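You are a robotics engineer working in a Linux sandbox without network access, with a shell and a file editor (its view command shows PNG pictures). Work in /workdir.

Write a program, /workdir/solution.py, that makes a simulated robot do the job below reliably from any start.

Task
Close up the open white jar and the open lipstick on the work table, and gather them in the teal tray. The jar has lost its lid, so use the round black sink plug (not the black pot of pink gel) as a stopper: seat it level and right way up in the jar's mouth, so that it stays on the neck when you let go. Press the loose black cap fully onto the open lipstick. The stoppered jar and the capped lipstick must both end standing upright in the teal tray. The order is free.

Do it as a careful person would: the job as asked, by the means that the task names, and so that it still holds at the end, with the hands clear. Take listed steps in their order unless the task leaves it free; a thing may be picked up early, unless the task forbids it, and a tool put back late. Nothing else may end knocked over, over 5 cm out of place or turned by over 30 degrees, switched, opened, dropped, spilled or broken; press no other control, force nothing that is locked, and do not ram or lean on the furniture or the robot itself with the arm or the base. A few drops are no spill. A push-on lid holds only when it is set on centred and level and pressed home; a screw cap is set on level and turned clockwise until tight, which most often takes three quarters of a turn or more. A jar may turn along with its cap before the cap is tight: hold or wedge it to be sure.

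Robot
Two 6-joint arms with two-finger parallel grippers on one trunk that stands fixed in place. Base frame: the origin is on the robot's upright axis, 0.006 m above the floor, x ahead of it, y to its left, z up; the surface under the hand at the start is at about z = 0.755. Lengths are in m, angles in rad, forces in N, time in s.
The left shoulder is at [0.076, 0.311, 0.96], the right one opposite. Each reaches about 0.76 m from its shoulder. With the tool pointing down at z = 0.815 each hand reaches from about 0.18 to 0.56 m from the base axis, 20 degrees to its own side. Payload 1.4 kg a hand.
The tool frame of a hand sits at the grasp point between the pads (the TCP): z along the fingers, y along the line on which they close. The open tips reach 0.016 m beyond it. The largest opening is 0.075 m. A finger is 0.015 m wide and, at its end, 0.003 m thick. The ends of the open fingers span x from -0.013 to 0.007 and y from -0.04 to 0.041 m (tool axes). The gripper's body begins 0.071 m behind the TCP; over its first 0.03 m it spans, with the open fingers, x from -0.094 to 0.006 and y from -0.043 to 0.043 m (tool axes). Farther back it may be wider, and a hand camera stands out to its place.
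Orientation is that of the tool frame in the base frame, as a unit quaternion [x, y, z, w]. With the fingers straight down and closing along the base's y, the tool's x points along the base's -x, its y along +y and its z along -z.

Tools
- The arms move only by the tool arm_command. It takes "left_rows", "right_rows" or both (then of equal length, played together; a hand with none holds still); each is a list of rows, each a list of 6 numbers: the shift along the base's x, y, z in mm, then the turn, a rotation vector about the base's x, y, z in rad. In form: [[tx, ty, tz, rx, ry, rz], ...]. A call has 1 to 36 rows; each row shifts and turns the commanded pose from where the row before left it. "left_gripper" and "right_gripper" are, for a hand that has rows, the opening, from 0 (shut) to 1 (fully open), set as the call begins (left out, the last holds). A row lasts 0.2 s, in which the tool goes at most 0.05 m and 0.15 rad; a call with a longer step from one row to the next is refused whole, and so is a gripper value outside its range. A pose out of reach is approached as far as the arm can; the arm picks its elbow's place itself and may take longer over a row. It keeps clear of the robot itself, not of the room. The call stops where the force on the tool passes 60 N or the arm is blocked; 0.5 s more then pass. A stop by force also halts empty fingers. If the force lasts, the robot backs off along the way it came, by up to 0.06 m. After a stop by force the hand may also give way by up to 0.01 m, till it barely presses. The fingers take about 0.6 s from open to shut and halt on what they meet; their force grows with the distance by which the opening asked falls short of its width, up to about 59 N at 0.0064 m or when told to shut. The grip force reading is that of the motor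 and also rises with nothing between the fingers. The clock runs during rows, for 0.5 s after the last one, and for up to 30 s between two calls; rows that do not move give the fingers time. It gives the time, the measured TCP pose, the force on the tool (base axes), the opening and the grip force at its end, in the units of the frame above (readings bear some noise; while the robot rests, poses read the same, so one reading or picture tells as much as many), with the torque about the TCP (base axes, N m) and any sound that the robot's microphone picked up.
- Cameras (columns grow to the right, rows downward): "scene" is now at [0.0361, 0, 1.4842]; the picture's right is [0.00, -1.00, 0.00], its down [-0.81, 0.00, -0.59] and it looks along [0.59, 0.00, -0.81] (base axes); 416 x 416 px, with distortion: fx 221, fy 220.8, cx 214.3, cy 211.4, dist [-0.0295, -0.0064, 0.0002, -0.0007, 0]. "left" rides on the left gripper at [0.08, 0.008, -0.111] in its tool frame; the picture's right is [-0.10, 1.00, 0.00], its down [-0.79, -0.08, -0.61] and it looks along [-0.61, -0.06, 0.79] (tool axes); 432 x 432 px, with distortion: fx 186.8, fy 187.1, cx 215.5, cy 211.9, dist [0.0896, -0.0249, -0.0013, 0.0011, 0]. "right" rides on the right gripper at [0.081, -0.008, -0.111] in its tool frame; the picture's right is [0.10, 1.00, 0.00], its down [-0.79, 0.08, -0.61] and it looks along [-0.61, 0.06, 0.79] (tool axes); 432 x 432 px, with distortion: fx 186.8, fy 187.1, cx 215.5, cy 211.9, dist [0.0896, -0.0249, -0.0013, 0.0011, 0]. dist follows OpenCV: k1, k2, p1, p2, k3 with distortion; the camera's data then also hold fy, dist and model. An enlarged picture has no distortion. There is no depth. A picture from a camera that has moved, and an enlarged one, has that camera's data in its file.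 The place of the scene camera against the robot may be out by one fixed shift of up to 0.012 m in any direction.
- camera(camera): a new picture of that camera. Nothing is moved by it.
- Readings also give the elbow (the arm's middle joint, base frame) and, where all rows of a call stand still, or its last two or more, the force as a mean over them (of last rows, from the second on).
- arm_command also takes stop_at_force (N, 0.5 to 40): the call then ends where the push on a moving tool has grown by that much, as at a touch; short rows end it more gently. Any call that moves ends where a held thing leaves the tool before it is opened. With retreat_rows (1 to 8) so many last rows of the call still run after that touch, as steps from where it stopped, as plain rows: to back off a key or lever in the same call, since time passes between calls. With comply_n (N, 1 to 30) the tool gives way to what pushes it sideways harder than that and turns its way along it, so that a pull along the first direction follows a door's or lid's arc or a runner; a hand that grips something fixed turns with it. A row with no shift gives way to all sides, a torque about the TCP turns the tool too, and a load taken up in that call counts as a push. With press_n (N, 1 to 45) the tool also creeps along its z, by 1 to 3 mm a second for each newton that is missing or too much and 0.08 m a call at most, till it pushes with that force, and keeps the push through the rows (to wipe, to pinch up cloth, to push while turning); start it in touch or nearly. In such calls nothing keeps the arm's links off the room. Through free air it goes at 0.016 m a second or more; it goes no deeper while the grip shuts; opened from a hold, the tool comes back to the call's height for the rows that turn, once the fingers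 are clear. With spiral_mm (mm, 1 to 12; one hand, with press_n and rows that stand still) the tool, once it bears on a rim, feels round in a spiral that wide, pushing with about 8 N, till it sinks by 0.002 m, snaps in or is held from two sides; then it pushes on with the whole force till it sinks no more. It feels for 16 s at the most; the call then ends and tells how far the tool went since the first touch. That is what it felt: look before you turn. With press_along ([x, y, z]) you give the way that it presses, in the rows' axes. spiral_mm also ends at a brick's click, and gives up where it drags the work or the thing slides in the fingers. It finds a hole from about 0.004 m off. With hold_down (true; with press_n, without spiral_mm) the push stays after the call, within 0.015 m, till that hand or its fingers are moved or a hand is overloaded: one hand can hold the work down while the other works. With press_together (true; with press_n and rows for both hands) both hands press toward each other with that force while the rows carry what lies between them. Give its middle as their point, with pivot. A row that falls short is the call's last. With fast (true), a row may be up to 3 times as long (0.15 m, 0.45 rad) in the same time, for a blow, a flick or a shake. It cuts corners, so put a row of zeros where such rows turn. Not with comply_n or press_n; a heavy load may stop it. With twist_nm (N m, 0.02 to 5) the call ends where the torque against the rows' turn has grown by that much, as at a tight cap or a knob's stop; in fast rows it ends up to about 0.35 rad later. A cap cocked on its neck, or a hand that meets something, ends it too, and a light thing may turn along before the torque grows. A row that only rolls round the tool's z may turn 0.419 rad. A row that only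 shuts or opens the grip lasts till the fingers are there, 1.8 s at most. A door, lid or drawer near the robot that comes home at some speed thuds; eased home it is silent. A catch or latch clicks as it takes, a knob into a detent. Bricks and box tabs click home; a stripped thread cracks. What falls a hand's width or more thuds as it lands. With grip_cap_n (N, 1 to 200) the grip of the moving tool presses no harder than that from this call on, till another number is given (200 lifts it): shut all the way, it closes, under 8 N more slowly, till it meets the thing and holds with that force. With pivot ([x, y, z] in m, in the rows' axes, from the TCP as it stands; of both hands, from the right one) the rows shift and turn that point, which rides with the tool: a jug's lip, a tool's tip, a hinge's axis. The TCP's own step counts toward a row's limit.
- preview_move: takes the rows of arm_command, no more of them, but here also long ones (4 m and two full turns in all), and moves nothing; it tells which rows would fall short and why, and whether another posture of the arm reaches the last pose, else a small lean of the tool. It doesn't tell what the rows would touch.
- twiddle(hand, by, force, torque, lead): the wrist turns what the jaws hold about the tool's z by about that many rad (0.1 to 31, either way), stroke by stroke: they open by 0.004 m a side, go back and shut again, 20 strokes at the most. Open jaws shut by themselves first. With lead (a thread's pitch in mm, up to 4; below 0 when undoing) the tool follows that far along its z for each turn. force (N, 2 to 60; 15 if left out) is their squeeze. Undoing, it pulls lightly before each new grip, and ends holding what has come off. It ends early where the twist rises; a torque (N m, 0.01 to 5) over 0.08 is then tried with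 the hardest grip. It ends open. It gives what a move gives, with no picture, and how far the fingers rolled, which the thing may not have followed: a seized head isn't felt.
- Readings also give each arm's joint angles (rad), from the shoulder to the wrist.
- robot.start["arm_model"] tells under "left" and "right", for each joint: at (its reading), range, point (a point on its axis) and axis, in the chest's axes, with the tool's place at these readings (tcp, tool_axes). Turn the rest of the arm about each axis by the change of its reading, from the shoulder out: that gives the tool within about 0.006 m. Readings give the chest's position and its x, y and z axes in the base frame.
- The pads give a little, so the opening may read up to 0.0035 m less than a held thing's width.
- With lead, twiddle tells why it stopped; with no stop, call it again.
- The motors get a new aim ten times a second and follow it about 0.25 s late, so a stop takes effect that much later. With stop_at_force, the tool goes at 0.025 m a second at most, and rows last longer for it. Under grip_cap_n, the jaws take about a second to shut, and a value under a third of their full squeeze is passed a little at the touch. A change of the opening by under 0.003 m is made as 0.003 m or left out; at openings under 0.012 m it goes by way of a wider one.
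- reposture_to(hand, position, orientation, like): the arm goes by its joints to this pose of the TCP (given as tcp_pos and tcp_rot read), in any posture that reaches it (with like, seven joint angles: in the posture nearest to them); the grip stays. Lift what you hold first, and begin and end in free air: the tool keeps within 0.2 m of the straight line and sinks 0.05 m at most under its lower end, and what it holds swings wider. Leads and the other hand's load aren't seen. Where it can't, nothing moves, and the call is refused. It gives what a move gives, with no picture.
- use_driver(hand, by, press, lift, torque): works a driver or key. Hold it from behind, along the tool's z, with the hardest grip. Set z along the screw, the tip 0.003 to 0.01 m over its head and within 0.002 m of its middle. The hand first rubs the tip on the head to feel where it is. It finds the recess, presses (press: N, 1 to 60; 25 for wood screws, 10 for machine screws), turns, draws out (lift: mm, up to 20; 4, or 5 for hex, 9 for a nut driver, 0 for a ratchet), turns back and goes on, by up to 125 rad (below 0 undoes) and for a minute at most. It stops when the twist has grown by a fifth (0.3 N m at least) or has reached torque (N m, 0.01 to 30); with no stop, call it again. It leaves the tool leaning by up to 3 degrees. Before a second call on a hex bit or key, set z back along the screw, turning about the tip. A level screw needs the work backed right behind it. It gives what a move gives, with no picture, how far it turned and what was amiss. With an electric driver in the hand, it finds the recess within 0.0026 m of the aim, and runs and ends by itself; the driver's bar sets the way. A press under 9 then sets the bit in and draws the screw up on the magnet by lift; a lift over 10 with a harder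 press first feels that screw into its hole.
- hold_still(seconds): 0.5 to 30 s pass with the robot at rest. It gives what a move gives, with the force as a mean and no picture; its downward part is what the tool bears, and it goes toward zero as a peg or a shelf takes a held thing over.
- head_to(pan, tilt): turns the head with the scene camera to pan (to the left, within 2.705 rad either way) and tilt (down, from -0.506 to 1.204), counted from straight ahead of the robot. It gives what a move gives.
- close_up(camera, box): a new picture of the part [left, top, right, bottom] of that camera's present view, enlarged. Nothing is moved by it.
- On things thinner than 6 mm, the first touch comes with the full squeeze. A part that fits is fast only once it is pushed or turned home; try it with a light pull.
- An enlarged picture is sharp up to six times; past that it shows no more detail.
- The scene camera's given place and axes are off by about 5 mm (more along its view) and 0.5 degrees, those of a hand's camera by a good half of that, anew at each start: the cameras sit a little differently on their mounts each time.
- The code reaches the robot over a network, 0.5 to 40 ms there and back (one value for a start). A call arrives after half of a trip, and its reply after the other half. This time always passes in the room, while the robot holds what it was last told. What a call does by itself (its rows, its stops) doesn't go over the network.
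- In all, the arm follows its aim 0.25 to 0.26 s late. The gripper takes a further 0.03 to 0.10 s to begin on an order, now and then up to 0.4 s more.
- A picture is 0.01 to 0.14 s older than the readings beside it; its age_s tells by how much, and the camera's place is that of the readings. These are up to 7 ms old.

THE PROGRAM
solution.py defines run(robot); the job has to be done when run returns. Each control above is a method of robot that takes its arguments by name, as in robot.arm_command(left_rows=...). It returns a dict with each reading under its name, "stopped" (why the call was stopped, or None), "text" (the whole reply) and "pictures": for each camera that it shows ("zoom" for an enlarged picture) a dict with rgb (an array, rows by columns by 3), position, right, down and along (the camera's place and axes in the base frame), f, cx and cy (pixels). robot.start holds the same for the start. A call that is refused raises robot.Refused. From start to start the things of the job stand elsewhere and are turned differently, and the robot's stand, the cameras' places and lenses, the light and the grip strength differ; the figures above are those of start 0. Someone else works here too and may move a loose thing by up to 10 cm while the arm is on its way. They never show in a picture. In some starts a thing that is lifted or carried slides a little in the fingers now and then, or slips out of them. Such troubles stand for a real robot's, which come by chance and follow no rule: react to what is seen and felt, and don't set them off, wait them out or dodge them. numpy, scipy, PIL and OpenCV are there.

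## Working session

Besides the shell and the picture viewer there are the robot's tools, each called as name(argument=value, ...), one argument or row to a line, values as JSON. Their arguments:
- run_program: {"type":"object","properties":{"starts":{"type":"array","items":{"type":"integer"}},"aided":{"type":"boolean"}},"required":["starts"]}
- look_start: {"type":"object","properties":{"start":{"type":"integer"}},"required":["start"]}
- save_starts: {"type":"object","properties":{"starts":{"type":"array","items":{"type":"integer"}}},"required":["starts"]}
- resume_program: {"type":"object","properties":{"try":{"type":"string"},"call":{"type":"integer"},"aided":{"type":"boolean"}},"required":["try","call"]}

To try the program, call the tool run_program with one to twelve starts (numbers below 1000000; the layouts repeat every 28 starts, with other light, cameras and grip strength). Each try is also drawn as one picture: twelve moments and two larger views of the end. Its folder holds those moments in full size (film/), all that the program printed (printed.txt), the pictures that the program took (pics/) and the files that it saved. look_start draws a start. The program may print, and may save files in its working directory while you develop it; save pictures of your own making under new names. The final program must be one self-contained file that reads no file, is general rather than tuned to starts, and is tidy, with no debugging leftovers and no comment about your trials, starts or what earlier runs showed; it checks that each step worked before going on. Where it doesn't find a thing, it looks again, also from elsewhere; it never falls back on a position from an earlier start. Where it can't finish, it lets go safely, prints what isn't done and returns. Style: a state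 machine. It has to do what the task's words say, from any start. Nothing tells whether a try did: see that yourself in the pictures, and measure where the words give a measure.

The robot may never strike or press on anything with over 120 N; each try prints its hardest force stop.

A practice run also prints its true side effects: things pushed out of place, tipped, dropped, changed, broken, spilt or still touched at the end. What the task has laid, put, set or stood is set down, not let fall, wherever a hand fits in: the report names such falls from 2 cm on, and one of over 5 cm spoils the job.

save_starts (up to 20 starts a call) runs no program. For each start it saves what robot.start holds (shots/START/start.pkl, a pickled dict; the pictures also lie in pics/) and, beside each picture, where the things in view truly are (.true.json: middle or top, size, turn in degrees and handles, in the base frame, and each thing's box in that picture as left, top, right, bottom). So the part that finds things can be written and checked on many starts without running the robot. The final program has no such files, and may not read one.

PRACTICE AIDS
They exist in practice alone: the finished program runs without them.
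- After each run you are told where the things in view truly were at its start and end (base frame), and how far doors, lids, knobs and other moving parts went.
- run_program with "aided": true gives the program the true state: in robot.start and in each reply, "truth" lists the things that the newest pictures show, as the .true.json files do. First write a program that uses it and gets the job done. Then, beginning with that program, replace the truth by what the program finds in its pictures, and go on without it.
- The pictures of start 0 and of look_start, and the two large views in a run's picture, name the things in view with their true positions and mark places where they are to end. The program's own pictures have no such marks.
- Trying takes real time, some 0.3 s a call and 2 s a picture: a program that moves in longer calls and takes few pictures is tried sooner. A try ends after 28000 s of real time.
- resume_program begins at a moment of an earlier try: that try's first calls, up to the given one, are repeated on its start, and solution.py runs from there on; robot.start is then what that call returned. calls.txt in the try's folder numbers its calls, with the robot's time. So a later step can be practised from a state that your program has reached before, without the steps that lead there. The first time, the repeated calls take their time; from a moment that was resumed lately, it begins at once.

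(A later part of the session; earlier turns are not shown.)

```bash
cd /workdir && cat dev/p4_arm.py dev/p5_table.py
```

```text
# ---------------------------------------------------------------------------------------- arms

class Setback(Exception):
    """A step did not work out; the job takes stock and tries again."""


def camera_pose(picture):
    axes = np.c_[picture["right"], picture["down"], picture["along"]]
    return Pose(picture["position"], Rotation.from_matrix(axes).as_matrix())


def attitude(heading, lean):
    """The tool's orientation with the fingers leaning from straight down toward a heading."""
    return turn(UP * heading) @ turn([0, np.pi - lean, 0])


def heading_of(rotation):
    return np.arctan2(-rotation[0, 1], rotation[1, 1])


def hand_spheres(width):
    """Centres (tool frame) and radii of balls that cover the fingers, the gripper's body and the camera."""
    half = width / 2 / MM
    one_side = np.array([[0, half + 1, 11, 5], [-5, half + 1, -4, 8], [-14, half + 4, -28, 15], [-20, half + 8, -52, 22],
                         [-18, 22, -95, 26], [-70, 22, -95, 26], [90, 4, -124, 32]]) * MM
    balls = np.vstack([one_side, one_side * [1, -1, 1, 1]])
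    return balls[:, :3], balls[:, 3]


def squared(held):
    """The nearest pose (tool frame) in which a held thing sits square and centred between the pads."""
    angle = np.arctan2(held.pose.R[1, 1], held.pose.R[1, 0])
    if held.shape.period:
        angle -= wrap(angle, held.shape.period)
    face = held.pose.R @ turn(UP * angle)[:, 0]
    return Pose(held.pose.p * [1, 0, 1], swing(face, [0, 1, 0]) @ held.pose.R)


class Arm:
    """One arm. `reading` is the pose that the robot reports; all other poses are corrected by sight."""

    JOINTS = [0, 1, 3, 4, 5, 6]
    FINE = [0, 1, 3]                                        # among these: shoulder yaw, shoulder pitch, wrist pitch
    EASY = np.array([0, 0.4, 1.6, 0.7, 1.57, 0])            # a posture far from all limits
    STIFFNESS = np.array([80, 80, 80, 10, 10, 10])          # N m / rad
    PLAY = 12 * MM                                          # how far the command travels up or down before the arm does
    OPENING = 75 * MM
    PAD = np.array([-2, 0, 6]) * MM                         # where the fingers pinch, in the tool's frame

    def __init__(self, robot, side):
        self.robot, self.side = robot, side
        self.sign = 1 if side == "left" else -1
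        model = robot.start["arm_model"][side]
        chest = Pose(robot.start["chest position"], Rotation.from_matrix(robot.start["chest axes"]).as_matrix().T)
        self.zero, self.limits = np.array(model["at"])[self.JOINTS], np.array(model["range"])[self.JOINTS]
        self.limits[2, 0] = 0.5                             # the elbow stays bent
        self.pivots = chest.apply(model["point"])[self.JOINTS]
        self.axes = [chest.R @ model["axis"][j] / norm(model["axis"][j]) for j in self.JOINTS]
        self.tool = chest @ Pose(model["tcp"], Rotation.from_matrix(model["tool_axes"]).as_matrix().T)
        self.error = np.zeros(6)                            # the step from the reading to the true pose
        self.held = None                                    # a Body in the tool's frame
        self.parked = self.calibrated = False
        self.heard = ""                                     # the sounds so far
        self.read(robot.start)
        self.mount = self.reading.inverse() @ camera_pose(robot.start["pictures"][side])

    def read(self, reply):
        rotation = Rotation.from_quat(reply[self.side + "_tcp_rot"]).as_matrix()
        self.reading = Pose(reply[self.side + "_tcp_pos"], rotation)
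        self.width = reply[self.side + "_gripper_width"]
        self.heard += str(reply.get("heard") or "")

    @property
    def pose(self):
        return self.reading.stepped(self.error)

    @property
    def load(self):
        """The pose of the held thing."""
        return self.pose @ self.held.pose

    def heading_to(self, point):
        return np.arctan2(*(point - self.pivots[0])[1::-1])

    def chain(self, angles):
        """The tool's pose at these joint angles, and its Jacobian."""
        link, axes, pivots = Pose(), [], []
        for axis, pivot, angle in zip(self.axes, self.pivots, angles - self.zero):
            axes.append(link.R @ axis)
            pivots.append(link.apply(pivot))
            rotation = turn(axis * angle)
            link = link @ Pose(pivot - rotation @ pivot, rotation)
        tool = link @ self.tool
        return tool, np.c_[np.cross(axes, tool.p - pivots), axes].T

    def posture(self, pose):
        """The joint angles for a pose, and by how much they stay off their limits (below 0: out of reach)."""
        angles = self.EASY.copy()
        for _ in range(16):
            tool, jacobian = self.chain(angles)
            miss = tool.step_to(pose)
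            if norm(miss) < 1e-4:
                return angles, min((angles - self.limits[:, 0]).min(), (self.limits[:, 1] - angles).min())
            step = np.linalg.solve(jacobian.T @ jacobian + 1e-5 * np.eye(6), jacobian.T @ miss)
            angles += step * min(1, 0.5 / np.abs(step).max())
        return angles, -1.0

    def reaches(self, *poses, margin=0.2):
        return all(self.posture(pose.stepped(-self.error))[1] > margin for pose in poses)

    def step(self, step, pace=30 * MM, **options):
        """Shift (step[:3]) and turn (step[3:]) the commanded pose, easing in and out."""
        count = min(36, int(1.6 * max(norm(step[:3]) / pace, norm(step[3:]) / 0.13)) + 1)
        shares = np.sin((np.arange(count) + 0.5) * np.pi / count)
        options[self.side + "_rows"] = np.outer(shares / shares.sum(), np.r_[step[:3] / MM, step[3:]]).tolist()
        reply = self.robot.arm_command(**options)
        self.read(reply)
        if self.held and self.width < self.held.shape.grip_width - 12 * MM:
            name, self.held = self.held.shape.name, None
            raise Setback(f"the {name} slipped out of the fingers")
        if reply["stopped"]:
            raise Setback(f"the {self.side} arm was stopped: {reply['stopped']}")

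    def shift(self, shift):
        self.step(np.r_[shift, 0, 0, 0], 15 * MM)

    def move(self, goal, pace=30 * MM, within=np.inf):
        """Go to a pose. Friction leaves the arm short, so top the move up, but by no more than friction explains."""
        self.parked = False
        self.step(self.pose.step_to(goal), pace)
        extra = np.zeros(3)
        for _ in range(3):
            if norm(goal.p - self.pose.p) < within or norm(extra) > self.PLAY:
                break
            extra += goal.p - self.pose.p
            self.step(self.pose.step_to(goal), pace)

    def grip(self, width, force=200):
        self.step(np.zeros(6), grip_cap_n=force, **{self.side + "_gripper": min(1.0, width / self.OPENING)})

    def levers(self):
        """How the tool, and how the foot of its load, move with each joint."""
        jacobian = self.chain(self.posture(self.reading)[0])[1]
        return jacobian, jacobian[:3] + np.cross(jacobian[3:].T, self.load.p - self.pose.p).T

    def nudge(self, shift):
        """Shift the load a little with as few joints as possible, since each of them sticks and slips."""
        jacobian, foot = self.levers()
        self.step(jacobian[:, self.FINE] @ np.linalg.solve(foot[:, self.FINE], shift), 15 * MM)

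    def push(self, force):
        """Bear down by so many more newtons. The soft joints give unevenly, so the step is not vertical."""
        jacobian, foot = self.levers()
        self.step(jacobian @ (foot[2] * -force / self.STIFFNESS), 6 * MM)

# ------------------------------------------------------------------------- what is on the table

class Table:
    """What the cameras have shown of the things, in the frame of the head's camera."""

    LEVEL = 0.76            # the table top by definition; the cameras' and arms' heights are fitted to it
    CRUISE = LEVEL + 0.15   # an empty hand passes over everything at this height
    SURE = {TRAY: 0.4, JAR: 0.14, PLUG: 0.62, LIPSTICK: 0.3, CAPPED: 0.3, CAP: 0.38}    # least score of a find

    def __init__(self, robot, arms):
        self.robot, self.arms = robot, arms
        self.head = None    # pose of the head's camera
        self.tone = None    # colour of the table top
        self.things = {}    # Body by Shape

    @property
    def carrier(self):
        return next((arm for arm in self.arms if arm.held), None)

    def other(self, arm):
        return next(other for other in self.arms if other is not arm)

    # ---- pictures

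    def zoom(self, camera, pose, mount, points, margin=0.0):
        """An enlarged view of some points with a margin around them."""
        lens = self.robot.start["pictures"][camera]
        size = len(lens["rgb"])
        local = (pose @ mount).inverse().apply(points)
        depth = np.maximum(local[:, 2:], 0.03)
        rays = np.clip(np.vstack([(local[:, :2] + side * margin) / depth for side in (-1, 1)]), -1.2, 1.2)
        spread = (rays ** 2).sum(axis=1, keepdims=True)
        pixels = rays * (1 + lens["dist"][0] * spread + lens["dist"][1] * spread ** 2) * lens["f"] + [lens["cx"], lens["cy"]]
        half = int(np.clip(np.ptp(pixels, axis=0).max() / 2, size / 12, size / 2))
        x, y = (int(n) for n in np.clip((pixels.min(axis=0) + pixels.max(axis=0)) / 2, half, size - half))
        reply = self.robot.close_up(camera=camera, box=[x - half, y - half, x + half, y + half])
        return View(reply["pictures"]["zoom"], pose, mount, slack(), self.tone)

    def head_view(self, points, margin):
        return self.zoom("scene", self.head, Pose(), points, margin)

    def hand_view(self, arm, points, margin):
        return self.zoom(arm.side, arm.pose, arm.mount, points, margin)

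    def scene(self, view, body):
        """A body among the other known things, back to front."""
        others = [Body(shape, thing.pose) for shape, thing in self.things.items()
                  if shape not in (body.shape, TRAY) and view.camera.inverse().apply(thing.points)[:, 2].min() > 15 * MM]
        return sorted(others + [body], key=lambda thing: -norm(thing.middle - view.camera.p))

    # ---- setting up

    def aim_head(self):
        self.robot.head_to(pan=0.0, tilt=1.05)
        self.head = camera_pose(self.robot.camera(camera="scene")["pictures"]["scene"])
        self.tone = self.head_view([[0.43, 0, self.LEVEL]], 0.15).table

    def calibrate(self, arm):
        """Find where a hand's camera really sits, from how it sees the fingers."""
        body = Body(fingers(arm.width), arm.pose, slack(4, 4))
        view = self.hand_view(arm, arm.pose.apply([[0, 0, 8 * MM]]), arm.width / 2 + 16 * MM)
        for reach in (8 * MM, 2 * MM):
            fit([view], [body], reach)
        arm.calibrated = body.support > 0.5
        if arm.calibrated:
            arm.mount = body.pose.inverse() @ view.camera

    # ---- finding things

    def measure(self, view, body, reach):
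        """Move a body to where a view shows it, up to `reach` away."""
        scene = self.scene(view, body)
        shift = slide(view, body, reach * view.scale(body.middle), scene)[1]
        slid = body.pose.shifted(view.on_level(view.project(body.middle) + shift, body.middle[2]) - body.middle)
        best_fit(view, scene, body, [body.pose, slid], 5 * MM if body.shape is TRAY else 0)
        return body

    def confirm(self, shape, pose, height=0.0, trust=1.0):
        """Measure a thing with the head's camera where it is expected; None if it is not there."""
        body = Body(shape, pose, slack(10, height, 0, 15 if shape.period else 0))
        self.measure(self.head_view(body.points, 25 * MM), body, 15 * MM)
        return body if body.score * trust > self.SURE[shape] else None

    def lookouts(self):
        """Sets of views of the table: first from the head, then from each hand."""
        yield [self.head_view([[0.435, y, self.LEVEL]], 0.22) for y in (0.22, 0, -0.22)]

    def search(self, shape, views):
        found = []
        for view in views:
            for body in sweep(view, shape, standing_poses(shape), self.LEVEL)[:3]:
                body.doubt = slack(10, 0 if TRAY in self.things else 15, 0, 10 if shape.period else 0)
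                found.append(self.measure(view, body, 5 * MM))
        found.sort(key=lambda body: -body.score)
        for body in found[:2]:
            if body.score > 0.7 * self.SURE[shape]:
                body = self.confirm(shape, body.pose, body.doubt[2] / MM)
                if body:
                    return body
        return None

    def take_stock(self, shapes):
        """Look for each of these things where it was last known, and all over the table if it is not there."""
        for shape in shapes:
            if shape in self.things:
                body = self.confirm(shape, self.things.pop(shape).pose, trust=1.6)
                if body:
                    self.things[shape] = body
        lookouts = self.lookouts()
        while missing := [shape for shape in shapes if shape not in self.things]:
            views = next(lookouts, None)
            if views is None:
                raise Setback("cannot find the " + " and the ".join(shape.name for shape in missing))
            for shape in missing:
                body = self.search(shape, views)
                if body and shape is TRAY:
                    rise = self.LEVEL - body.pose.p[2]
                    self.head = self.head.raised(rise)
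                    for node in views + [body]:
                        node.pose = node.pose.raised(rise)
                if body:
                    self.things[shape] = body

    # ---- guiding a hand

    def sight(self, arm, shape, reach, tilt=0.3):
        """Correct an arm's pose by where its camera sees a resting thing, up to `reach` from the expected place."""
        known = self.things[shape].pose
        body = Body(shape, known, slack(reach / MM, reach / MM, tilt, 2 + tilt if shape.period else 0))
        view = self.hand_view(arm, body.points, reach + 3 * MM)
        scene = self.scene(view, body) + self.hand(arm)
        shift = slide(view, body, reach * view.scale(body.middle), scene)[1]
        slid = known.shifted(view.camera.R[:, :2] @ shift / view.scale(body.middle))
        guesses = [known, slid, slid.raised(6 * MM)]        # a shadow draws the template toward the foot
        best_fit(view, scene, body, guesses, max(4 * MM, 0.2 * shape.radius) if reach > 10 * MM else 0)
        if body.support < 0.45 or body.match < 0.2:
            raise Setback(f"the {shape.name} is not where it was")
        arm.error = arm.reading.step_to(known @ body.pose.inverse() @ arm.pose)

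    @staticmethod
    def hand(arm):
        held = [Body(arm.held.shape, arm.load)] if arm.held else []
        return held + [Body(fingers(arm.width), arm.pose)]

    def sight_load(self, arm):
        """Measure how the held thing sits in the fingers, in which it may have slid down."""
        shape, seat, down = arm.held.shape, squared(arm.held), -arm.pose.R[2]
        body = Body(shape, seat, np.r_[3 * MM, 0.7 * MM, 3 * MM, 1 * DEG, 2 * DEG, 1 * DEG])
        scene = [body, Body(fingers(arm.width), Pose())]
        view = self.zoom(arm.side, Pose(), arm.mount, np.vstack([body.points, body.points + down * 15 * MM]), 8 * MM)

        def likeness(pose):
            body.pose = pose
            return slide(view, body, 1.5 * MM * view.scale(body.middle), scene)[0]

        slid = max((seat.shifted(down * slip * MM) for slip in range(-9, 33, 3)), key=likeness)
        best_fit(view, scene, body, [seat, slid, slid.shifted(down * -6 * MM)], 4 * MM)
        if body.support < 0.45 or body.match < 0.2:
            raise Setback(f"cannot make out the {shape.name} in the fingers")
        arm.held.pose = body.pose

    def sight_pair(self, arm, helper, free):
        """Measure the held cap against the lipstick from two sides.

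        While the lipstick stands `free` it shows which way is up; after that the resting helper does."""
        cap, hand = self.hand(arm)
        known = self.things[LIPSTICK]
        stick = Body(LIPSTICK, known.pose, slack(3, 3, 3, 3))
        cap.doubt = slack(2, 2, 3, 0.5) if free else slack(0.5, 1, 0, 0)
        points = np.vstack([stick.points, cap.points])
        views = [self.hand_view(viewer, points, 5 * MM) for viewer in (arm, helper)]
        views[1].doubt = slack(2, 2, 1, 1) if free else slack(1, 1, 0.1, 0.1)
        edges = fit(views, [stick, cap, hand], 4 * MM)
        note('helper', edges[views[1], stick].support, edges[views[1], cap].support)
        if min(stick.support, cap.support, edges[views[1], stick].support) < 0.35:
            raise Setback("lost sight of the lipstick under the cap")
        anchor = known.pose @ stick.pose.inverse() if free else helper.pose @ views[1].pose.inverse()
        arm.held.pose = arm.pose.inverse() @ cap.pose
        known.pose = anchor @ stick.pose
        for viewer, view in zip((arm, helper), views):
            viewer.error = viewer.reading.step_to(anchor @ view.pose)

    # ---- room

    def clearance(self, pose, width, ignore, held=None):
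        """The least distance from a hand at this pose, and from what it holds, to the things and the table."""
        centres, radii = hand_spheres(width)
        centres = pose.apply(centres)
        least = (centres[:, 2] - radii - self.LEVEL)[radii > 20 * MM].min()
        if held:
            points = pose.apply(held.points[::3])
            centres, radii = np.vstack([centres, points]), np.r_[radii, np.zeros(len(points))]
        return min([least] + [(thing.distances(centres) - radii).min()
                              for shape, thing in self.things.items() if shape not in ignore])

    def openness(self, eye, point, ignore):
        """The least distance from a line of sight to the things that could block it."""
        line = np.linspace(eye, point, 30)
        return min([1.0] + [thing.distances(line).min()
                            for shape, thing in self.things.items() if shape not in ignore + [TRAY]])

    def in_tray(self, shape):
        if shape not in self.things:
            return False
        place = self.things[TRAY].pose.inverse() @ self.things[shape].pose
        return place.tilt < 5 * DEG and (np.abs(place.p[:2]) < TRAY_INSIDE - 0.6 * shape.radius).all()

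    def stoppered(self):
        if JAR not in self.things or PLUG not in self.things:
            return False
        place = self.things[JAR].pose.inverse() @ self.things[PLUG].pose
        return norm(place.p - UP * JAR.height) < 3.5 * MM and place.tilt < 5 * DEG
```

```bash
cd /workdir && cat dev/p6_job.py
```

```text
# ------------------------------------------------------------------------------------ planning

class Errand:
    """One thing to be taken and put onto another: by which arm, gripped how, and where it ends."""

    def __init__(self, table, shunned, shape, onto, spot):
        self.table, self.shunned, self.shape, self.onto = table, shunned, shape, onto
        self.opening = shape.grip_width + 26 * MM
        if table.carrier:
            arms, start, grasps = [table.carrier], table.carrier.load, [table.carrier.pose]
        else:
            arms, start, grasps = table.arms, table.things[shape].pose, self.grasps(table.things[shape])
        base = table.things[onto].pose
        places = [Pose(spot, turn(UP * yaw)) for yaw in np.arange(0, 360, 90 if onto is LIPSTICK else 15) * DEG]
        posts = {arm: list(self.posts(table.other(arm), base)) for arm in arms if onto is LIPSTICK}
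        choices = []
        for grasp, arm in itertools.product(grasps, arms):
            hold = start.inverse() @ grasp
            first = 0 if table.carrier else self.cost(arm, grasp, start, [shape])
            for place in places if first < np.inf else []:
                end = base @ place @ hold
                watching, post = self.best_post(arm, end, posts[arm]) if posts else (0, None)
                cost = first + watching + self.cost(arm, end, base @ place, [shape, onto])
                if cost < np.inf:
                    choices.append((cost, arm, hold, place, post))
        for _, self.arm, self.hold, self.place, self.post in sorted(choices, key=lambda choice: choice[0])[:600]:
            ends = [base @ self.place @ self.hold] + ([] if table.carrier else [start @ self.hold])
            if self.arm.reaches(*(end.at_height(table.CRUISE) for end in ends), *ends):
                return
        raise Setback(f"no arm can take the {shape.name} to the {onto.name}")

    @staticmethod
    def grasps(thing):
        pinch = thing.pose.apply(UP * thing.shape.grip_height)
        headings = thing.pose.yaw + np.arange(0, 359 * DEG, thing.shape.period or 15 * DEG)
        for heading, lean in itertools.product(headings, np.array([8, 15, 22, 29, 36, 43, 50]) * DEG):
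            rotation = attitude(heading, lean)
            yield Pose(pinch - rotation @ Arm.PAD, rotation)

    def cost(self, arm, pose, thing, ignore):
        """How awkward, crowded and blind it is to hold a thing with the tool at this pose."""
        distance = norm((pose.p - arm.pivots[0])[:2])
        easy = attitude(arm.heading_to(pose.p), np.interp(distance, [0.46, 0.64], [22, 46]) * DEG)
        twist = wrap(heading_of(pose.R) - heading_of(easy))
        if abs(twist) > 140 * DEG:
            return np.inf
        strain = twist ** 2 + 4 * (pose.R[2, 0] - easy[2, 0]) ** 2 + 8 * max(0.0, distance - 0.42)
        room = self.table.clearance(pose, self.opening, ignore) / (22 * MM)
        view = self.table.openness(pose.apply(arm.mount.p), thing.p, ignore) / (self.shape.radius + 8 * MM)
        return strain + 3 * max(0.0, 1 - room) ** 2 + 3 * max(0.0, 1 - view) + self.wariness(pose)

    def wariness(self, pose):
        """Poses like those at which something went wrong are less attractive."""
        steps = [pose.step_to(other) for other in self.shunned]
        return sum(0.7 * np.exp(-(norm(step[:3]) / 0.15) ** 2 - (norm(step[3:]) / 0.4) ** 2) for step in steps)

    def posts(self, helper, lipstick):
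        """(cost, pose) of places from which the free hand's camera has a clear view of the lipstick."""
        headings = -helper.sign * np.arange(-5, 120, 15) * DEG
        for heading, distance, height in itertools.product(headings, (0.16, 0.22, 0.28, 0.34), (0.15, 0.21, 0.27)):
            post = Pose(lipstick.p + turn(UP * heading) @ [-distance, 0, height], attitude(heading, 35 * DEG))
            eye = post.apply(helper.mount.p)
            view = self.table.openness(eye, lipstick.apply(UP * 15 * MM), [LIPSTICK, CAP])
            if view > 12 * MM and post.p[0] > 0.25 and helper.reaches(post):
                yield 3 * norm(eye - lipstick.p) + max(0.0, 1 - view / (30 * MM)) + self.wariness(post), post

    @staticmethod
    def best_post(arm, pose, posts):
        """The helper should look across the holding hand's line of sight, and from its own side."""
        options = [(np.inf, None)]
        for cost, post in posts:
            across = arm.sign * wrap(heading_of(post.R) - heading_of(pose.R))
            if 50 * DEG < across < 135 * DEG:
                options.append((cost + 2 * np.cos(across) ** 2, post))
        return min(options, key=lambda option: option[0])


# ------------------------------------------------------------------------------------- the job

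class Job:
    """The state machine. Each state is a method that returns the next state, or raises Setback."""

    SETBACKS = 4
    ERRANDS = 9

    def __init__(self, robot):
        self.robot = robot
        self.arms = [Arm(robot, "left"), Arm(robot, "right")]
        self.table = Table(robot, self.arms)
        self.capped = False
        self.errand = None
        self.origin = None      # where the held thing was picked up
        self.shunned = []       # poses of the hands at setbacks
        self.errands = self.setbacks = 0

    def run(self):
        state = self.prepare
        while state:
            try:
                state = state()
            except (Setback, self.robot.Refused) as setback:
                print(f"{state.__name__}: {setback}")
                self.setbacks += 1
                state = self.recover if self.setbacks < self.SETBACKS else None

    @property
    def arm(self):
        return self.errand.arm

    @property
    def place(self):
        """Where the thing of the errand is to end."""
        onto = self.errand.onto
        return (self.table.things[onto].pose if onto else Pose()) @ self.errand.place

    @property
    def target(self):
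        """The tool's pose that puts the held thing in its place."""
        return self.place @ self.arm.held.pose.inverse()

    @property
    def shapes(self):
        return [TRAY, JAR, PLUG] + ([CAPPED] if self.capped else [LIPSTICK, CAP])

    # ---- states

    def prepare(self):
        self.park()
        self.table.aim_head()
        return self.survey

    def survey(self):
        self.errand = None
        self.park()
        self.table.take_stock(self.shapes)
        return self.choose

    def choose(self):
        table = self.table
        if not self.capped:
            task = CAP, LIPSTICK, UP * SHOULDER
        elif not table.in_tray(CAPPED):
            task = CAPPED, TRAY, self.spot_in_tray(CAPPED)
        elif not table.in_tray(JAR):
            task = JAR, TRAY, self.spot_in_tray(JAR)
        elif not table.stoppered():
            task = PLUG, JAR, UP * JAR.height
        else:
            return self.report
        self.errands += 1
        if self.errands > self.ERRANDS:
            return self.report
        self.errand = Errand(table, self.shunned, *task)
        return self.carry if table.carrier else self.approach

    def approach(self):
        arm, table, shape = self.arm, self.table, self.errand.shape
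        grasp = table.things[shape].pose @ self.errand.hold
        arm.grip(self.errand.opening)
        arm.move(grasp.at_height(max(table.CRUISE, grasp.p[2] + 55 * MM)))
        if not arm.calibrated:
            table.calibrate(arm)
        arm.move(grasp.raised(55 * MM))
        table.sight(arm, shape, 35 * MM, tilt=4)
        arm.move(grasp.raised(32 * MM), within=4 * MM)
        table.sight(arm, shape, 10 * MM)
        arm.move(grasp.raised(3 * MM), 12 * MM, within=4 * MM)
        for _ in range(4):
            table.sight(arm, shape, 8 * MM)
            if norm(grasp.p - arm.pose.p) < 2 * MM:
                break
            arm.move(grasp, within=1.5 * MM)
        if norm(grasp.p - arm.pose.p) > 4 * MM:
            raise Setback(f"cannot get the fingers around the {shape.name}")
        return self.take

    def take(self):
        arm, shape = self.arm, self.errand.shape
        arm.grip(0, 6)
        arm.grip(0, 55 if shape is CAP else 30)
        if abs(arm.width - shape.grip_width) > 6 * MM:
            raise Setback(f"the fingers missed the {shape.name}")
        self.origin = self.table.things.pop(shape).pose
        arm.held = Body(shape, arm.pose.inverse() @ self.origin)
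        return self.carry

    def carry(self):
        arm, table, onto = self.arm, self.table, self.errand.onto
        top = table.things[onto].points[:, 2].max() + 22 * MM
        arm.move(arm.pose.raised(25 * MM), 15 * MM)
        table.sight_load(arm)
        self.ferry(self.place.at_height(top))
        table.sight_load(arm)
        table.sight(arm, onto, 20 * MM, tilt=2)
        arm.move(self.target.raised(top - self.place.p[2]), 15 * MM, within=4 * MM)
        return self.thread_cap if onto is LIPSTICK else self.set_down

    def thread_cap(self):
        """Lower the cap over the bullet and the sleeve, watched by both hands' cameras."""
        arm, table = self.arm, self.table
        lipstick = table.things[LIPSTICK]
        helper = table.other(arm)
        helper.grip(Arm.OPENING)
        helper.move(self.errand.post, 40 * MM)
        table.sight(helper, LIPSTICK, 50 * MM, tilt=4)
        table.sight_load(arm)
        for _ in range(3):
            table.sight_pair(arm, helper, True)
            if arm.load.tilt < 1.2 * DEG:
                break
            arm.move(self.place.at_height(arm.load.p[2]) @ arm.held.pose.inverse())

        def mouth():
            table.sight_pair(arm, helper, arm.load.p[2] > lipstick.points[:, 2].max() + 4 * MM)
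            return lipstick.pose.apply(UP * SLEEVE_TOP)

        self.lower(mouth, 0.55 * MM, through=True)
        lipstick.pose = lipstick.pose.levelled()
        return self.press_cap

    def press_cap(self):
        arm, table = self.arm, self.table
        arm.heard, force = "", 0
        self.lower(lambda: self.place.p, 4 * MM)
        while "snap" not in arm.heard and force < 48:
            arm.push(3)
            force += 3
        arm.push(3)
        arm.push(-force - 3)
        note('force', force)
        if "snap" not in arm.heard:
            raise Setback("the cap does not snap home")
        self.capped = True
        del table.things[LIPSTICK]
        arm.held = Body(CAPPED, arm.held.pose @ Pose(-UP * SHOULDER))
        self.origin = arm.load.levelled()
        self.park()
        return self.choose

    def set_down(self):
        arm, table, shape, onto = self.arm, self.table, self.errand.shape, self.errand.onto

        def seat():
            table.sight(arm, onto, 8 * MM)
            return self.place.p

        for _ in range(3):
            self.lower(seat, 1.1 * MM if onto is JAR else 4 * MM)
            table.sight_load(arm)
            note('rest', (self.place.p - arm.load.p) * 1000, arm.load.tilt / DEG)
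            if abs(self.place.p[2] - arm.load.p[2]) < 3 * MM and arm.load.tilt < 5 * DEG:
                table.things[shape] = Body(shape, arm.load.levelled().at_height(self.place.p[2]))
                return self.let_go
            arm.move(self.target.raised(15 * MM), 12 * MM, within=5 * MM)
        raise Setback(f"cannot seat the {shape.name} on the {onto.name}")

    def put_back(self):
        """Stand the held thing where it came from."""
        arm, errand = self.arm, self.errand
        errand.onto, errand.place = None, self.origin
        self.park()
        self.ferry(self.place.raised(20 * MM))
        self.lower(lambda: self.place.p, 5 * MM)
        self.table.things[errand.shape] = Body(errand.shape, self.place)
        return self.let_go

    def let_go(self):
        arm = self.arm
        arm.held = None
        arm.grip(arm.width + 5 * MM)
        arm.grip(self.errand.opening)
        arm.move(arm.pose.raised(50 * MM), 12 * MM)
        return self.survey

    def recover(self):
        self.shunned += [arm.pose for arm in self.arms]
        if not self.errand:
            return self.survey if self.table.head else self.prepare
        return self.put_back if self.arm.held and self.errand.onto else self.let_go

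    def report(self):
        print("done")

    # ---- helpers

    def ferry(self, place):
        """Take the held thing over to a pose, as low as the things on the way allow."""
        arm, table = self.arm, self.table
        start, end = arm.pose, place @ arm.held.pose.inverse()
        way = [start.stepped(start.step_to(end) * share) for share in np.linspace(0.1, 1, 20)]
        for height in end.p[2] + np.arange(0, 130, 10) * MM:
            if min(table.clearance(pose.at_height(height), arm.width, [], arm.held) for pose in way) > 14 * MM:
                break
        arm.move(start.at_height(max(height, start.p[2])), 20 * MM, within=6 * MM)
        arm.move(end.at_height(height), 20 * MM)

    def lower(self, seat, tolerance, through=False):
        """Lower the load in small steps onto, or `through`, the point that seat() measures anew each time.

        The shoulder sinks in jerks, so the last millimetres are aimed along its arc. A sideways move in
        touch would only drag the seat along, so a load that lands off centre is lifted clear again."""
        arm, brink = self.arm, 2 * MM
        arc = arm.levers()[1][:, 1]
        slant = np.r_[arc[:2] / arc[2], 0]
        lag, expected, close = 0.0, np.inf, False
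        for attempt in range(90):
            miss = seat() - arm.load.p
            gap = -miss[2]
            off = norm((miss + slant * np.clip(gap, 0, 4 * MM))[:2]) / tolerance / (1 + attempt / 100)
            if through and gap < -2.5 * MM:
                return
            lag = max(0.0, lag + gap - expected) if close == (gap < brink) else 0.0
            close = gap < brink
            note('lower', miss * 1000, 'off', off, 'lag', lag * 1000, 'tilt', arm.load.tilt / DEG, self.place.tilt / DEG)
            if lag > 2 * arm.PLAY or gap < -20 * MM:
                break
            if not close:
                down = np.clip(gap - brink - MM * off ** 2 if off > 1 else gap, 0, np.clip(0.35 * gap, 2 * MM, 7 * tolerance))
                shift = miss + UP * (gap - down) + slant * min(gap - down, 4 * MM)
                (arm.shift if gap > 10 * MM else arm.nudge)(shift)
            elif off < 2 and lag < 5 * MM:
                down = 2 * MM
                arm.nudge(-(UP + slant) * down)
            elif off < 2 and not through:
                arm.nudge((UP + slant) * lag)
                return
            else:
                note('hop')
                down = -lag - 4 * MM
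                arm.shift(UP * (arm.PLAY - down))
                arm.shift(-UP * arm.PLAY)
            expected = gap - down
        raise Setback(f"the {arm.held.shape.name} does not go down into its place")

    def park(self):
        for arm in self.arms:
            if not (arm.parked or arm.held):
                if arm.pose.p[2] < self.table.CRUISE:
                    arm.move(arm.pose.at_height(self.table.CRUISE + 10 * MM))
                arm.move(Pose([0.22, 0.47 * arm.sign, 1.0], attitude(0, 0)), 45 * MM)
                arm.parked = True

    def spot_in_tray(self, shape):
        """The two things go to opposite ends of the tray, the jar to the end nearer to it."""
        other = self.table.things[CAPPED if shape is JAR else JAR]
        along = self.table.things[TRAY].pose.inverse().apply(other.middle)[0]
        return np.r_[np.copysign(26 * MM if shape is JAR else 42 * MM, -along), 0, TRAY_FLOOR]


def run(robot):
    Job(robot).run()
```

```bash
cd /workdir && cat dev/dbg.py n.sh dev/sum.py dev/ed.py; python3 dev/sum.py 021; ls runs | tail -15
```

```text
# ---- development only
import pickle, time, traceback
np.set_printoptions(precision=1, suppress=True, linewidth=200)
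_S = dict(truth={}, n=0, t=0, log=[])
_NAMES = {'lipstick': 'lip', 'lipstick cap': 'cap', 'plug': 'plug', 'nail remover jar': 'jar', 'sorting tray': 'tray'}
_OUT = []
def note(*a):
    _OUT.append('%3d ' % _S['n'] + ' '.join('%.2f' % x if isinstance(x, float) else str(x) for x in a))
_print = print
def print(*a): note('PRINT', *a); _print('[%d]' % _S['n'], *a)
class _Spy:
    def __init__(s, r): s.r = r; s.start = r.start; s.Refused = r.Refused
    def __getattr__(s, name):
        def call(**kw):
            r = getattr(s.r, name)(**kw); _S['n'] += 1; _S['t'] = r.get('time_s', _S['t']); ch = []
            for t in r.get('truth', []):
                n = _NAMES.get(t['name'])
                if n:
                    v = (*np.round(np.array(t['centre'])*1000).astype(int).tolist(), int(t['yaw']), t['tilt'])
                    if _S['truth'].get(n) != v: ch.append('%s %d %d %d y%d t%d' % (n, *v))
                    _S['truth'][n] = v
            if ch: note('   true', ' | '.join(ch))
            if r.get('heard') or r.get('stopped'): note('   HEARD', r.get('heard'), 'STOP', r.get('stopped'), r.get('left_gripper_width'), r.get('right_gripper_width'))
            return r
        return call
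_fit = fit
def fit(views, bodies, reach=2.5*MM):
    pack = lambda p: (p.p.copy(), p.R.copy())
    e = dict(n=_S['n'], reach=reach, views=[(v.id, pack(v.pose), pack(v.mount), v.doubt) for v in views], truth=dict(_S['truth']),
             bodies=[(b.shape.name, pack(b.pose), b.doubt, abs(b.shape.points[0, 1])*2) for b in bodies])
    r = _fit(views, bodies, reach); e['out'] = [(pack(b.pose), b.match, b.support) for b in bodies]; _S['log'].append(e)
    _S['last'] = ' '.join('%s m%.2f s%.2f' % (b.shape.name[:6], b.match, b.support) for b in bodies if b.doubt is not None)
    return r
_best = best_fit
def best_fit(view, scene, body, guesses, reach):
    _best(view, scene, body, guesses, reach); _S['last'] = '%s m%.2f s%.2f' % (body.shape.name[:6], body.match, body.support)
def _wrap(cls, name, after):
    f = getattr(cls, name)
    def g(self, *a, **k):
        pre = [(x.error.copy(), x.held and x.held.pose) for x in a if isinstance(x, Arm)]
        try: r = f(self, *a, **k)
        except Setback: note(name, 'FAILED', _S.get('last')); raise
        after(self, r, pre, *a); return r
    g.__name__ = name; setattr(cls, name, g)
_U = np.repeat([1000, 1/DEG], 3)
def _z(s, r, pre, *a): r.id = _S['n']; _S.setdefault('pics', {})[r.id] = dict(jpg=cv2.imencode('.png', r.rgb.astype(np.uint8))[1], f=r.f, cx=r.centre[0], cy=r.centre[1], tone=s.tone, cam=a[0])
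_wrap(Table, 'zoom', _z)
_wrap(Table, 'sight', lambda s, r, pre, arm, *a: note('sight', arm.side, _S['last'], 'err', arm.error*_U, 'd', (arm.error-pre[0][0])*_U))
_wrap(Table, 'sight_load', lambda s, r, pre, arm: note('load', _S['last'], 'w', arm.width*1000, 'd', pre[0][1].step_to(arm.held.pose)*_U, 'tilt', arm.load.tilt/DEG))
_wrap(Table, 'sight_pair', lambda s, r, pre, arm, *a: note('pair', _S['last'], 'd', pre[0][1].step_to(arm.held.pose)*_U))
_wrap(Table, 'calibrate', lambda s, r, pre, arm: note('calib', _S['last'], arm.mount.p*1000))
_wrap(Table, 'confirm', lambda s, r, pre, *a: note('confirm', _S['last'], r and (r.pose.p*1000, round(r.pose.yaw/DEG), round(r.pose.tilt/DEG))))
def _e(s, r, pre, table, *a):
    o = [(round(np.arctan2(-p.R[0, 1], p.R[1, 1])/DEG), round(-np.arcsin(p.R[2, 0])/DEG), round(table.clearance(p, s.opening, [s.shape, s.onto][:i+1])*1000)) for i, p in enumerate((s.arm.pose if s.arm.held else table.things[s.shape].pose @ s.hold, table.things[s.onto].pose @ s.place @ s.hold))]
    note('ERRAND', s.shape.name, s.arm.side, o)
    if s.post: note('post', s.post.p*1000, round(heading_of(s.post.R)/DEG))
_wrap(Errand, '__init__', _e)
for _n in ('survey', 'approach', 'take', 'carry', 'thread_cap', 'press_cap', 'set_down', 'put_back', 'let_go', 'recover'):
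    _wrap(Job, _n, lambda s, r, pre, _n=_n: note('==', _n, 'over', _S['t']))
def run(robot):
    try: Job(_Spy(robot)).run()
    except Exception: print(traceback.format_exc()[-300:])
    _print('cpu %.0f' % time.process_time(), _S['truth'])
    open('notes.txt', 'w').write('\n'.join(_OUT)+'\n'); pickle.dump((_S['log'], _S.get('pics')), open('log.pkl', 'wb'))
#!/bin/sh
# n.sh RUN from to [grep pattern]
awk -v a=$2 -v b=$3 '$1>=a && $1<=b' /workdir/runs/$1/notes.txt | grep -E "${4:-.}" | sed 's/  */ /g; s/\[ /[/g; s/array//' | cut -c1-150
"""sum.py PREFIX: one line per run: slides, hops, calls for threading, snap force, weakest sights"""
import sys,glob,re,numpy as np
for d in sorted(glob.glob('/workdir/runs/%s_start*'%sys.argv[1]),key=lambda d:int(d.split('start')[-1])):
    T=open(d+'/notes.txt').read().split('\n'); o=[]; hop=0; prev=None; lo=[]; tl=0
    for l in T:
        w=l.split()
        if len(w)<2: continue
        if w[1]=='load':
            v=np.array(re.search(r' d \[(.*?)\]',l).group(1).split(),float)
            if np.linalg.norm(v[:3])>3 or np.linalg.norm(v[3:])>5: o.append('%s:%s d%.0f/%.0f°'%(w[0],w[2],np.linalg.norm(v[:3]),np.linalg.norm(v[3:])))
        if w[1] in('load','sight','pair','confirm'):
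            for m in re.finditer(r'(\w+) m([\d.]+) s([\d.]+)',l): lo.append((float(m[2])*float(m[3]),'%s:%s %s %s/%s'%(w[0],w[1][:4],m[1],m[2],m[3])))
        if w[1]=='helper': lo.append((float(w[2])*.8,'%s:helper %s'%(w[0],w[2])))
        if w[1]=='hop': hop+=1
        if w[1]=='force': o.append('hops%d F%s'%(hop,w[2])); hop=0
        if 'thread_cap over' in l: o.append('thr@'+w[0])
        if w[1]=='ERRAND': o.append(w[-7][0].upper()+'(%s,%s)'%(w[-4].strip('),'),w[-1].strip(')]')))
        if w[1]=='true': tl=max([tl]+[int(x) for x in re.findall(r' t(\d+)',l)])
    print(d.split('start')[-1],' '.join(o),'hops%d tilt%d |'%(hop,tl),'; '.join(x[1] for x in sorted(lo)[:2]))
def sub(f, a, b):
    import glob
    f = glob.glob('/workdir/dev/%s*.py' % f)[0]; s = open(f).read()
    assert s.count(a) == 1, (f, s.count(a), a[:60]); open(f, 'w').write(s.replace(a, b))
def block(f, a, z, b):
    """replace from a up to (not including) z"""
    import glob
    f = glob.glob('/workdir/dev/%s*.py' % f)[0]; s = open(f).read()
    assert s.count(a) == 1, (f, s.count(a), a[:60]); i = s.index(a); j = s.index(z, i+1) if z else len(s)
    open(f, 'w').write(s[:i]+b+s[j:])
9 L(37,74) thr@110 hops1 F12 L(73,83) L(43,20) R(61,46) hops0 tilt7 | 33:load cap 0.46/0.99; 195:load jar 0.54/0.88
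10 L(21,95) thr@139 hops0 F9 L(96,100) R(54,18) R(50,31) R(61,30) hops0 tilt3 | 258:sigh plug 0.00/0.02; 266:conf plug 0.00/0.01
11 L(27,97) L(28,96) thr@358 hops6 F12 L(95,98) R(74,34) 433:jar d8/1° R(23,42) hops0 tilt6 | 494:sigh jar 0.49/0.88; 426:sigh jar 0.49/0.94
13 L(60,97) 42:cap d3/3° thr@168 hops1 F48 L(65,94) thr@349 hops0 F6 L(92,78) L(65,22) R(69,29) R(35,51) hops0 tilt28 | 409:sigh jar 0.00/0.12; 415:conf jar 0.00/0.08
14 L(14,41) thr@138 hops1 F9 L(41,99) R(74,28) R(57,21) R(47,39) hops0 tilt4 | 203:sigh jar 0.00/0.12; 209:conf jar 0.00/0.14
15 L(45,67) thr@86 hops0 F30 L(65,99) R(109,32) R(61,38) hops0 tilt5 | 235:sigh jar 0.56/0.92; 200:load jar 0.58/0.91
16 L(67,45) thr@180 hops4 F21 L(51,99) R(96,51) R(21,54) hops0 tilt9 | 337:sigh jar 0.60/0.90; 299:load jar 0.62/0.89
17 L(27,55) thr@123 hops0 F9 L(57,100) R(76,20) R(69,20) R(45,34) hops0 tilt4 | 186:sigh jar 0.00/0.11; 193:conf jar 0.00/0.16
18 L(51,97) thr@115 hops0 F6 L(95,98) L(34,19) R(61,46) hops0 tilt4 | 216:load jar 0.43/0.91; 190:load jar 0.44/0.90
19 L(35,77) thr@261 hops6 F36 L(61,98) L(53,19) R(86,44) R(61,46) hops0 tilt16 | 327:conf jar 0.00/0.10; 448:load jar 0.33/0.79
019_start13
019_start4
019_start9
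020_start12
020_start4
021_start10
021_start11
021_start13
021_start14
021_start15
021_start16
021_start17
021_start18
021_start19
021_start9
```

```bash
cd /workdir && cat dev/replay.py dev/raw.py dev/rs.py dev/alts.py dev/common.py; ls runs/021_start11; ls shots | head -50
```

```text
"""python3 dev/replay.py RUN call call ...  -> /tmp/m.png with the (last) fit made at each call, redone with the present code"""
import sys; sys.path.insert(0,'/workdir/dev')
from ds import *
cv2.setNumThreads(1)
SHN={s.name:s for s in (CAP,LIPSTICK,CAPPED,PLUG,JAR,TRAY)}; SHN["lipstick cap"]=CAP
def loadrun(r): return pickle.load(open(f'/workdir/runs/{r}/log.pkl','rb'))
def mkview(P,i,pose,mount,doubt):
    p=dict(P[i]); p['rgb']=cv2.imdecode(p['jpg'],1); return View(p,Pose(*pose),Pose(*mount),doubt,p['tone'])
def rebuild(e,P):
    return [mkview(P,*v) for v in e['views']],[Body(SHN.get(n) or fingers(w),Pose(*p),d) for n,p,d,w in e['bodies']]
if __name__=='__main__':
    ims=[];lab=[]
    for a in sys.argv[1:]:
        if 'start' in a: L,P=loadrun(a); continue
        e=[e for e in L if e['n']==int(a)][-1]; V,B=rebuild(e,P); tr=fit(V,B,e['reach'])
        for v in V: ims.append(overlay(v,tr,False,1)); lab.append(a)
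    mont(ims,'/tmp/m.png',min(4,len(ims)),400,lab)
"""python3 dev/raw.py RUN call ... -> /tmp/m.png raw pictures"""
import sys; sys.path.insert(0,'/workdir/dev')
from replay import *
ims=[];lab=[]
for a in sys.argv[1:]:
    if 'start' in a: L,P=loadrun(a); continue
    ims.append(cv2.imdecode(P[int(a)]['jpg'],1)[...,::-1]); lab.append(a)
mont(ims,'/tmp/m.png',min(4,len(ims)),400,lab)
"""re-run Table.sight / sight_load on logged pictures: rs.py RUN call..."""
import sys; sys.path.insert(0,'/workdir/dev')
from replay import *
class FA:
    side='left'; error=np.zeros(6); held=None
    pose=property(lambda s: s.reading.stepped(s.error)); load=property(lambda s: s.pose@s.held.pose)
def redo(L,P,n,tilt=0.3,held=None):
    e=[e for e in L if e['n']==n][0]; V,B=rebuild(e,P); v=V[0]
    a=FA(); a.reading=v.pose; a.mount=v.mount; a.width=e['bodies'][-1][3]
    t=Table(None,[a]); b=[b for b in B if b.doubt is not None][0]
    def z(cam,pose,mount,*r): v.pose=pose; return v
    t.zoom=z
    if len(B)==2 and abs(b.doubt[0]-3*MM)<1e-9:
        a.held=Body(b.shape,held or a.pose.inverse()@b.pose); t.sight_load(a); out=a.held.pose; S=[Body(b.shape,out,slack()),Body(fingers(a.width),Pose())]
        info=('load',out.p*1000,'pitch %.1f roll %.1f'%(np.arctan2(out.R[0,2],-out.R[2,2])/DEG,np.arcsin(out.R[1,2])/DEG))
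    else:
        t.things={x.shape:x for x in B[:-1]}; t.sight(a,b.shape,b.doubt[0],tilt); v.pose=a.pose; out=None
        S=[Body(b.shape,b.pose,slack()),Body(fingers(a.width),a.pose)]; info=('sight',a.error*np.repeat([1000,1/DEG],3))
    tr=fit([v],S); print(n,*info,'m%.2f s%.2f'%(S[0].match,S[0].support)); return overlay(v,tr,False,1),out
if __name__=='__main__':
    ims=[];lab=[]
    for a in sys.argv[1:]:
        if 'start' in a: L,P=loadrun(a); h=None; continue
        im,h=redo(L,P,int(a),held=h); ims.append(im); lab.append(a)
    mont(ims,'/tmp/m.png',min(5,len(ims)),320,lab)
"""all fits logged at a call, drawn at their logged results"""
import sys; sys.path.insert(0,'/workdir/dev')
from replay import *
ims=[];lab=[]
for a in sys.argv[1:]:
    if 'start' in a: L,P=loadrun(a); continue
    for e in [e for e in L if e['n']==int(a) and (abs(e['reach']-.0025)<1e-6 or len(e['views'])>1)][:4]:
        V,B=rebuild(e,P); tr=fit(V,B,e['reach']); b=[b for b in B if b.doubt is not None][0]
        for v in V: ims.append(overlay(v,tr,True,2)); lab.append('%s m%.2f s%.2f'%(a,b.match,b.support))
mont(ims,'/tmp/m.png',min(6,len(ims)),260,lab)
import numpy as np, cv2, pickle, time
from scipy.spatial.transform import Rotation as Rot
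np.set_printoptions(precision=4, suppress=True, linewidth=200)
DOWN = np.diag([-1., 1., -1.])
def project(p, X):
    X = np.atleast_2d(X) - p['position']
    x = X @ p['right'] / (X @ p['along']); y = X @ p['down'] / (X @ p['along'])
    if p.get('dist') is not None:
        k1, k2, p1, p2, k3 = p['dist']; r2 = x*x+y*y
        g = 1+k1*r2+k2*r2*r2+k3*r2**3
        x, y = x*g+2*p1*x*y+p2*(r2+2*x*x), y*g+p1*(r2+2*y*y)+2*p2*x*y
    return np.c_[p['f']*x+p['cx'], p.get('fy', p['f'])*y+p['cy']]
class B:
    def __init__(s, robot):
        s.r = robot; s.last = robot.start; s.log = []
        s.cmd = {h: s.pose(h) for h in ('left', 'right')}
    def pose(s, h):
        return np.array(s.last[h+'_tcp_pos']), Rot.from_quat(s.last[h+'_tcp_rot']).as_matrix()
    def go(s, goals, step=0.04, **kw):
        n = 1; d = {}
        for h, (p, R) in goals.items():
            p0, R0 = s.cmd[h]
            dp = np.array(p)-p0; dr = Rot.from_matrix(R@R0.T).as_rotvec()
            n = max(n, int(np.ceil(np.linalg.norm(dp)/step)), int(np.ceil(np.linalg.norm(dr)/0.13)))
            d[h] = dp, dr
        rows = {h+'_rows': [list(map(float, np.r_[dp*1000/n, dr/n]))]*n for h, (dp, dr) in d.items()}
        s.last = s.r.arm_command(**rows, **kw)
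        for h, (p, R) in goals.items():
            s.cmd[h] = np.array(p, float), R
            q, Q = s.pose(h)
            print('go', h, np.array(p), 'err mm', (q-p)*1000, 'deg', np.degrees(Rot.from_matrix(Q@R.T).as_rotvec()), s.last['stopped'], s.last[h+'_contact_force'], s.last[h+'_gripper_width'])
        return s.last
    def zoom(s, cam, pic, X, half, tag):
        u, v = project(pic, X)[0]
        H, W = pic['rgb'].shape[:2]
        u = min(max(u, half), W-half); v = min(max(v, half), H-half)
        r = s.r.close_up(camera=cam, box=[int(u-half), int(v-half), int(u+half), int(v+half)])
        s.log.append((tag, r))
        return r
def Rz(a): return Rot.from_euler('z', a, degrees=True).as_matrix()
def Ry(a): return Rot.from_euler('y', a, degrees=True).as_matrix()
def Rx(a): return Rot.from_euler('x', a, degrees=True).as_matrix()
IDX = [0, 1, 3, 4, 5, 6]
class Kin:
    def __init__(s, start, h):
        m = start['arm_model'][h]
        s.at = np.array(m['at'])[IDX]; s.range = np.array(m['range'])[IDX]
        c = np.array([0, 0, 0.96])
        s.point = np.array(m['point'])[IDX]+c
        a = np.array(m['axis'])[IDX]; s.axis = a/np.linalg.norm(a, axis=1)[:, None]
        s.tcp = np.array(m['tcp'])+c
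        s.R0 = Rot.from_matrix(np.array(m['tool_axes']).T).as_matrix()
    def fk(s, q, jac=False):
        R = np.eye(3); t = np.zeros(3); A = []; P = []
        for j in range(6):
            A.append(R@s.axis[j]); P.append(R@s.point[j]+t)
            Q = cv2.Rodrigues(s.axis[j]*(q[j]-s.at[j]))[0]
            t = t+R@(s.point[j]-Q@s.point[j]); R = R@Q
        p = R@s.tcp+t
        if jac:
            A = np.array(A)
            return p, R@s.R0, np.vstack([np.cross(A, p-np.array(P)).T, A.T])
        return p, R@s.R0
    def ik(s, p, R, q):
        q = np.array(q, float)
        for i in range(60):
            p1, R1, J = s.fk(q, True)
            e = np.r_[p-p1, Rot.from_matrix(R@R1.T).as_rotvec()]
            if np.abs(e).max() < 1e-7: break
            dq = np.linalg.solve(J.T@J+1e-6*np.eye(6), J.T@e)
            q += dq*min(1, 0.3/np.abs(dq).max())
        return q, np.abs(e).max()
def joints(r, h): return np.array(r[h+'_joint angles'])[IDX]
def strip(r): return {k: v for k, v in r.items() if k not in ('text',)}
calls.txt
film
film.png
log.pkl
notes.txt
pics
printed.txt
solution.py
0
1
10
11
12
13
14
15
16
17
18
19
2
20
21
22
23
24
25
26
27
3
4
5
6
7
8
9
```

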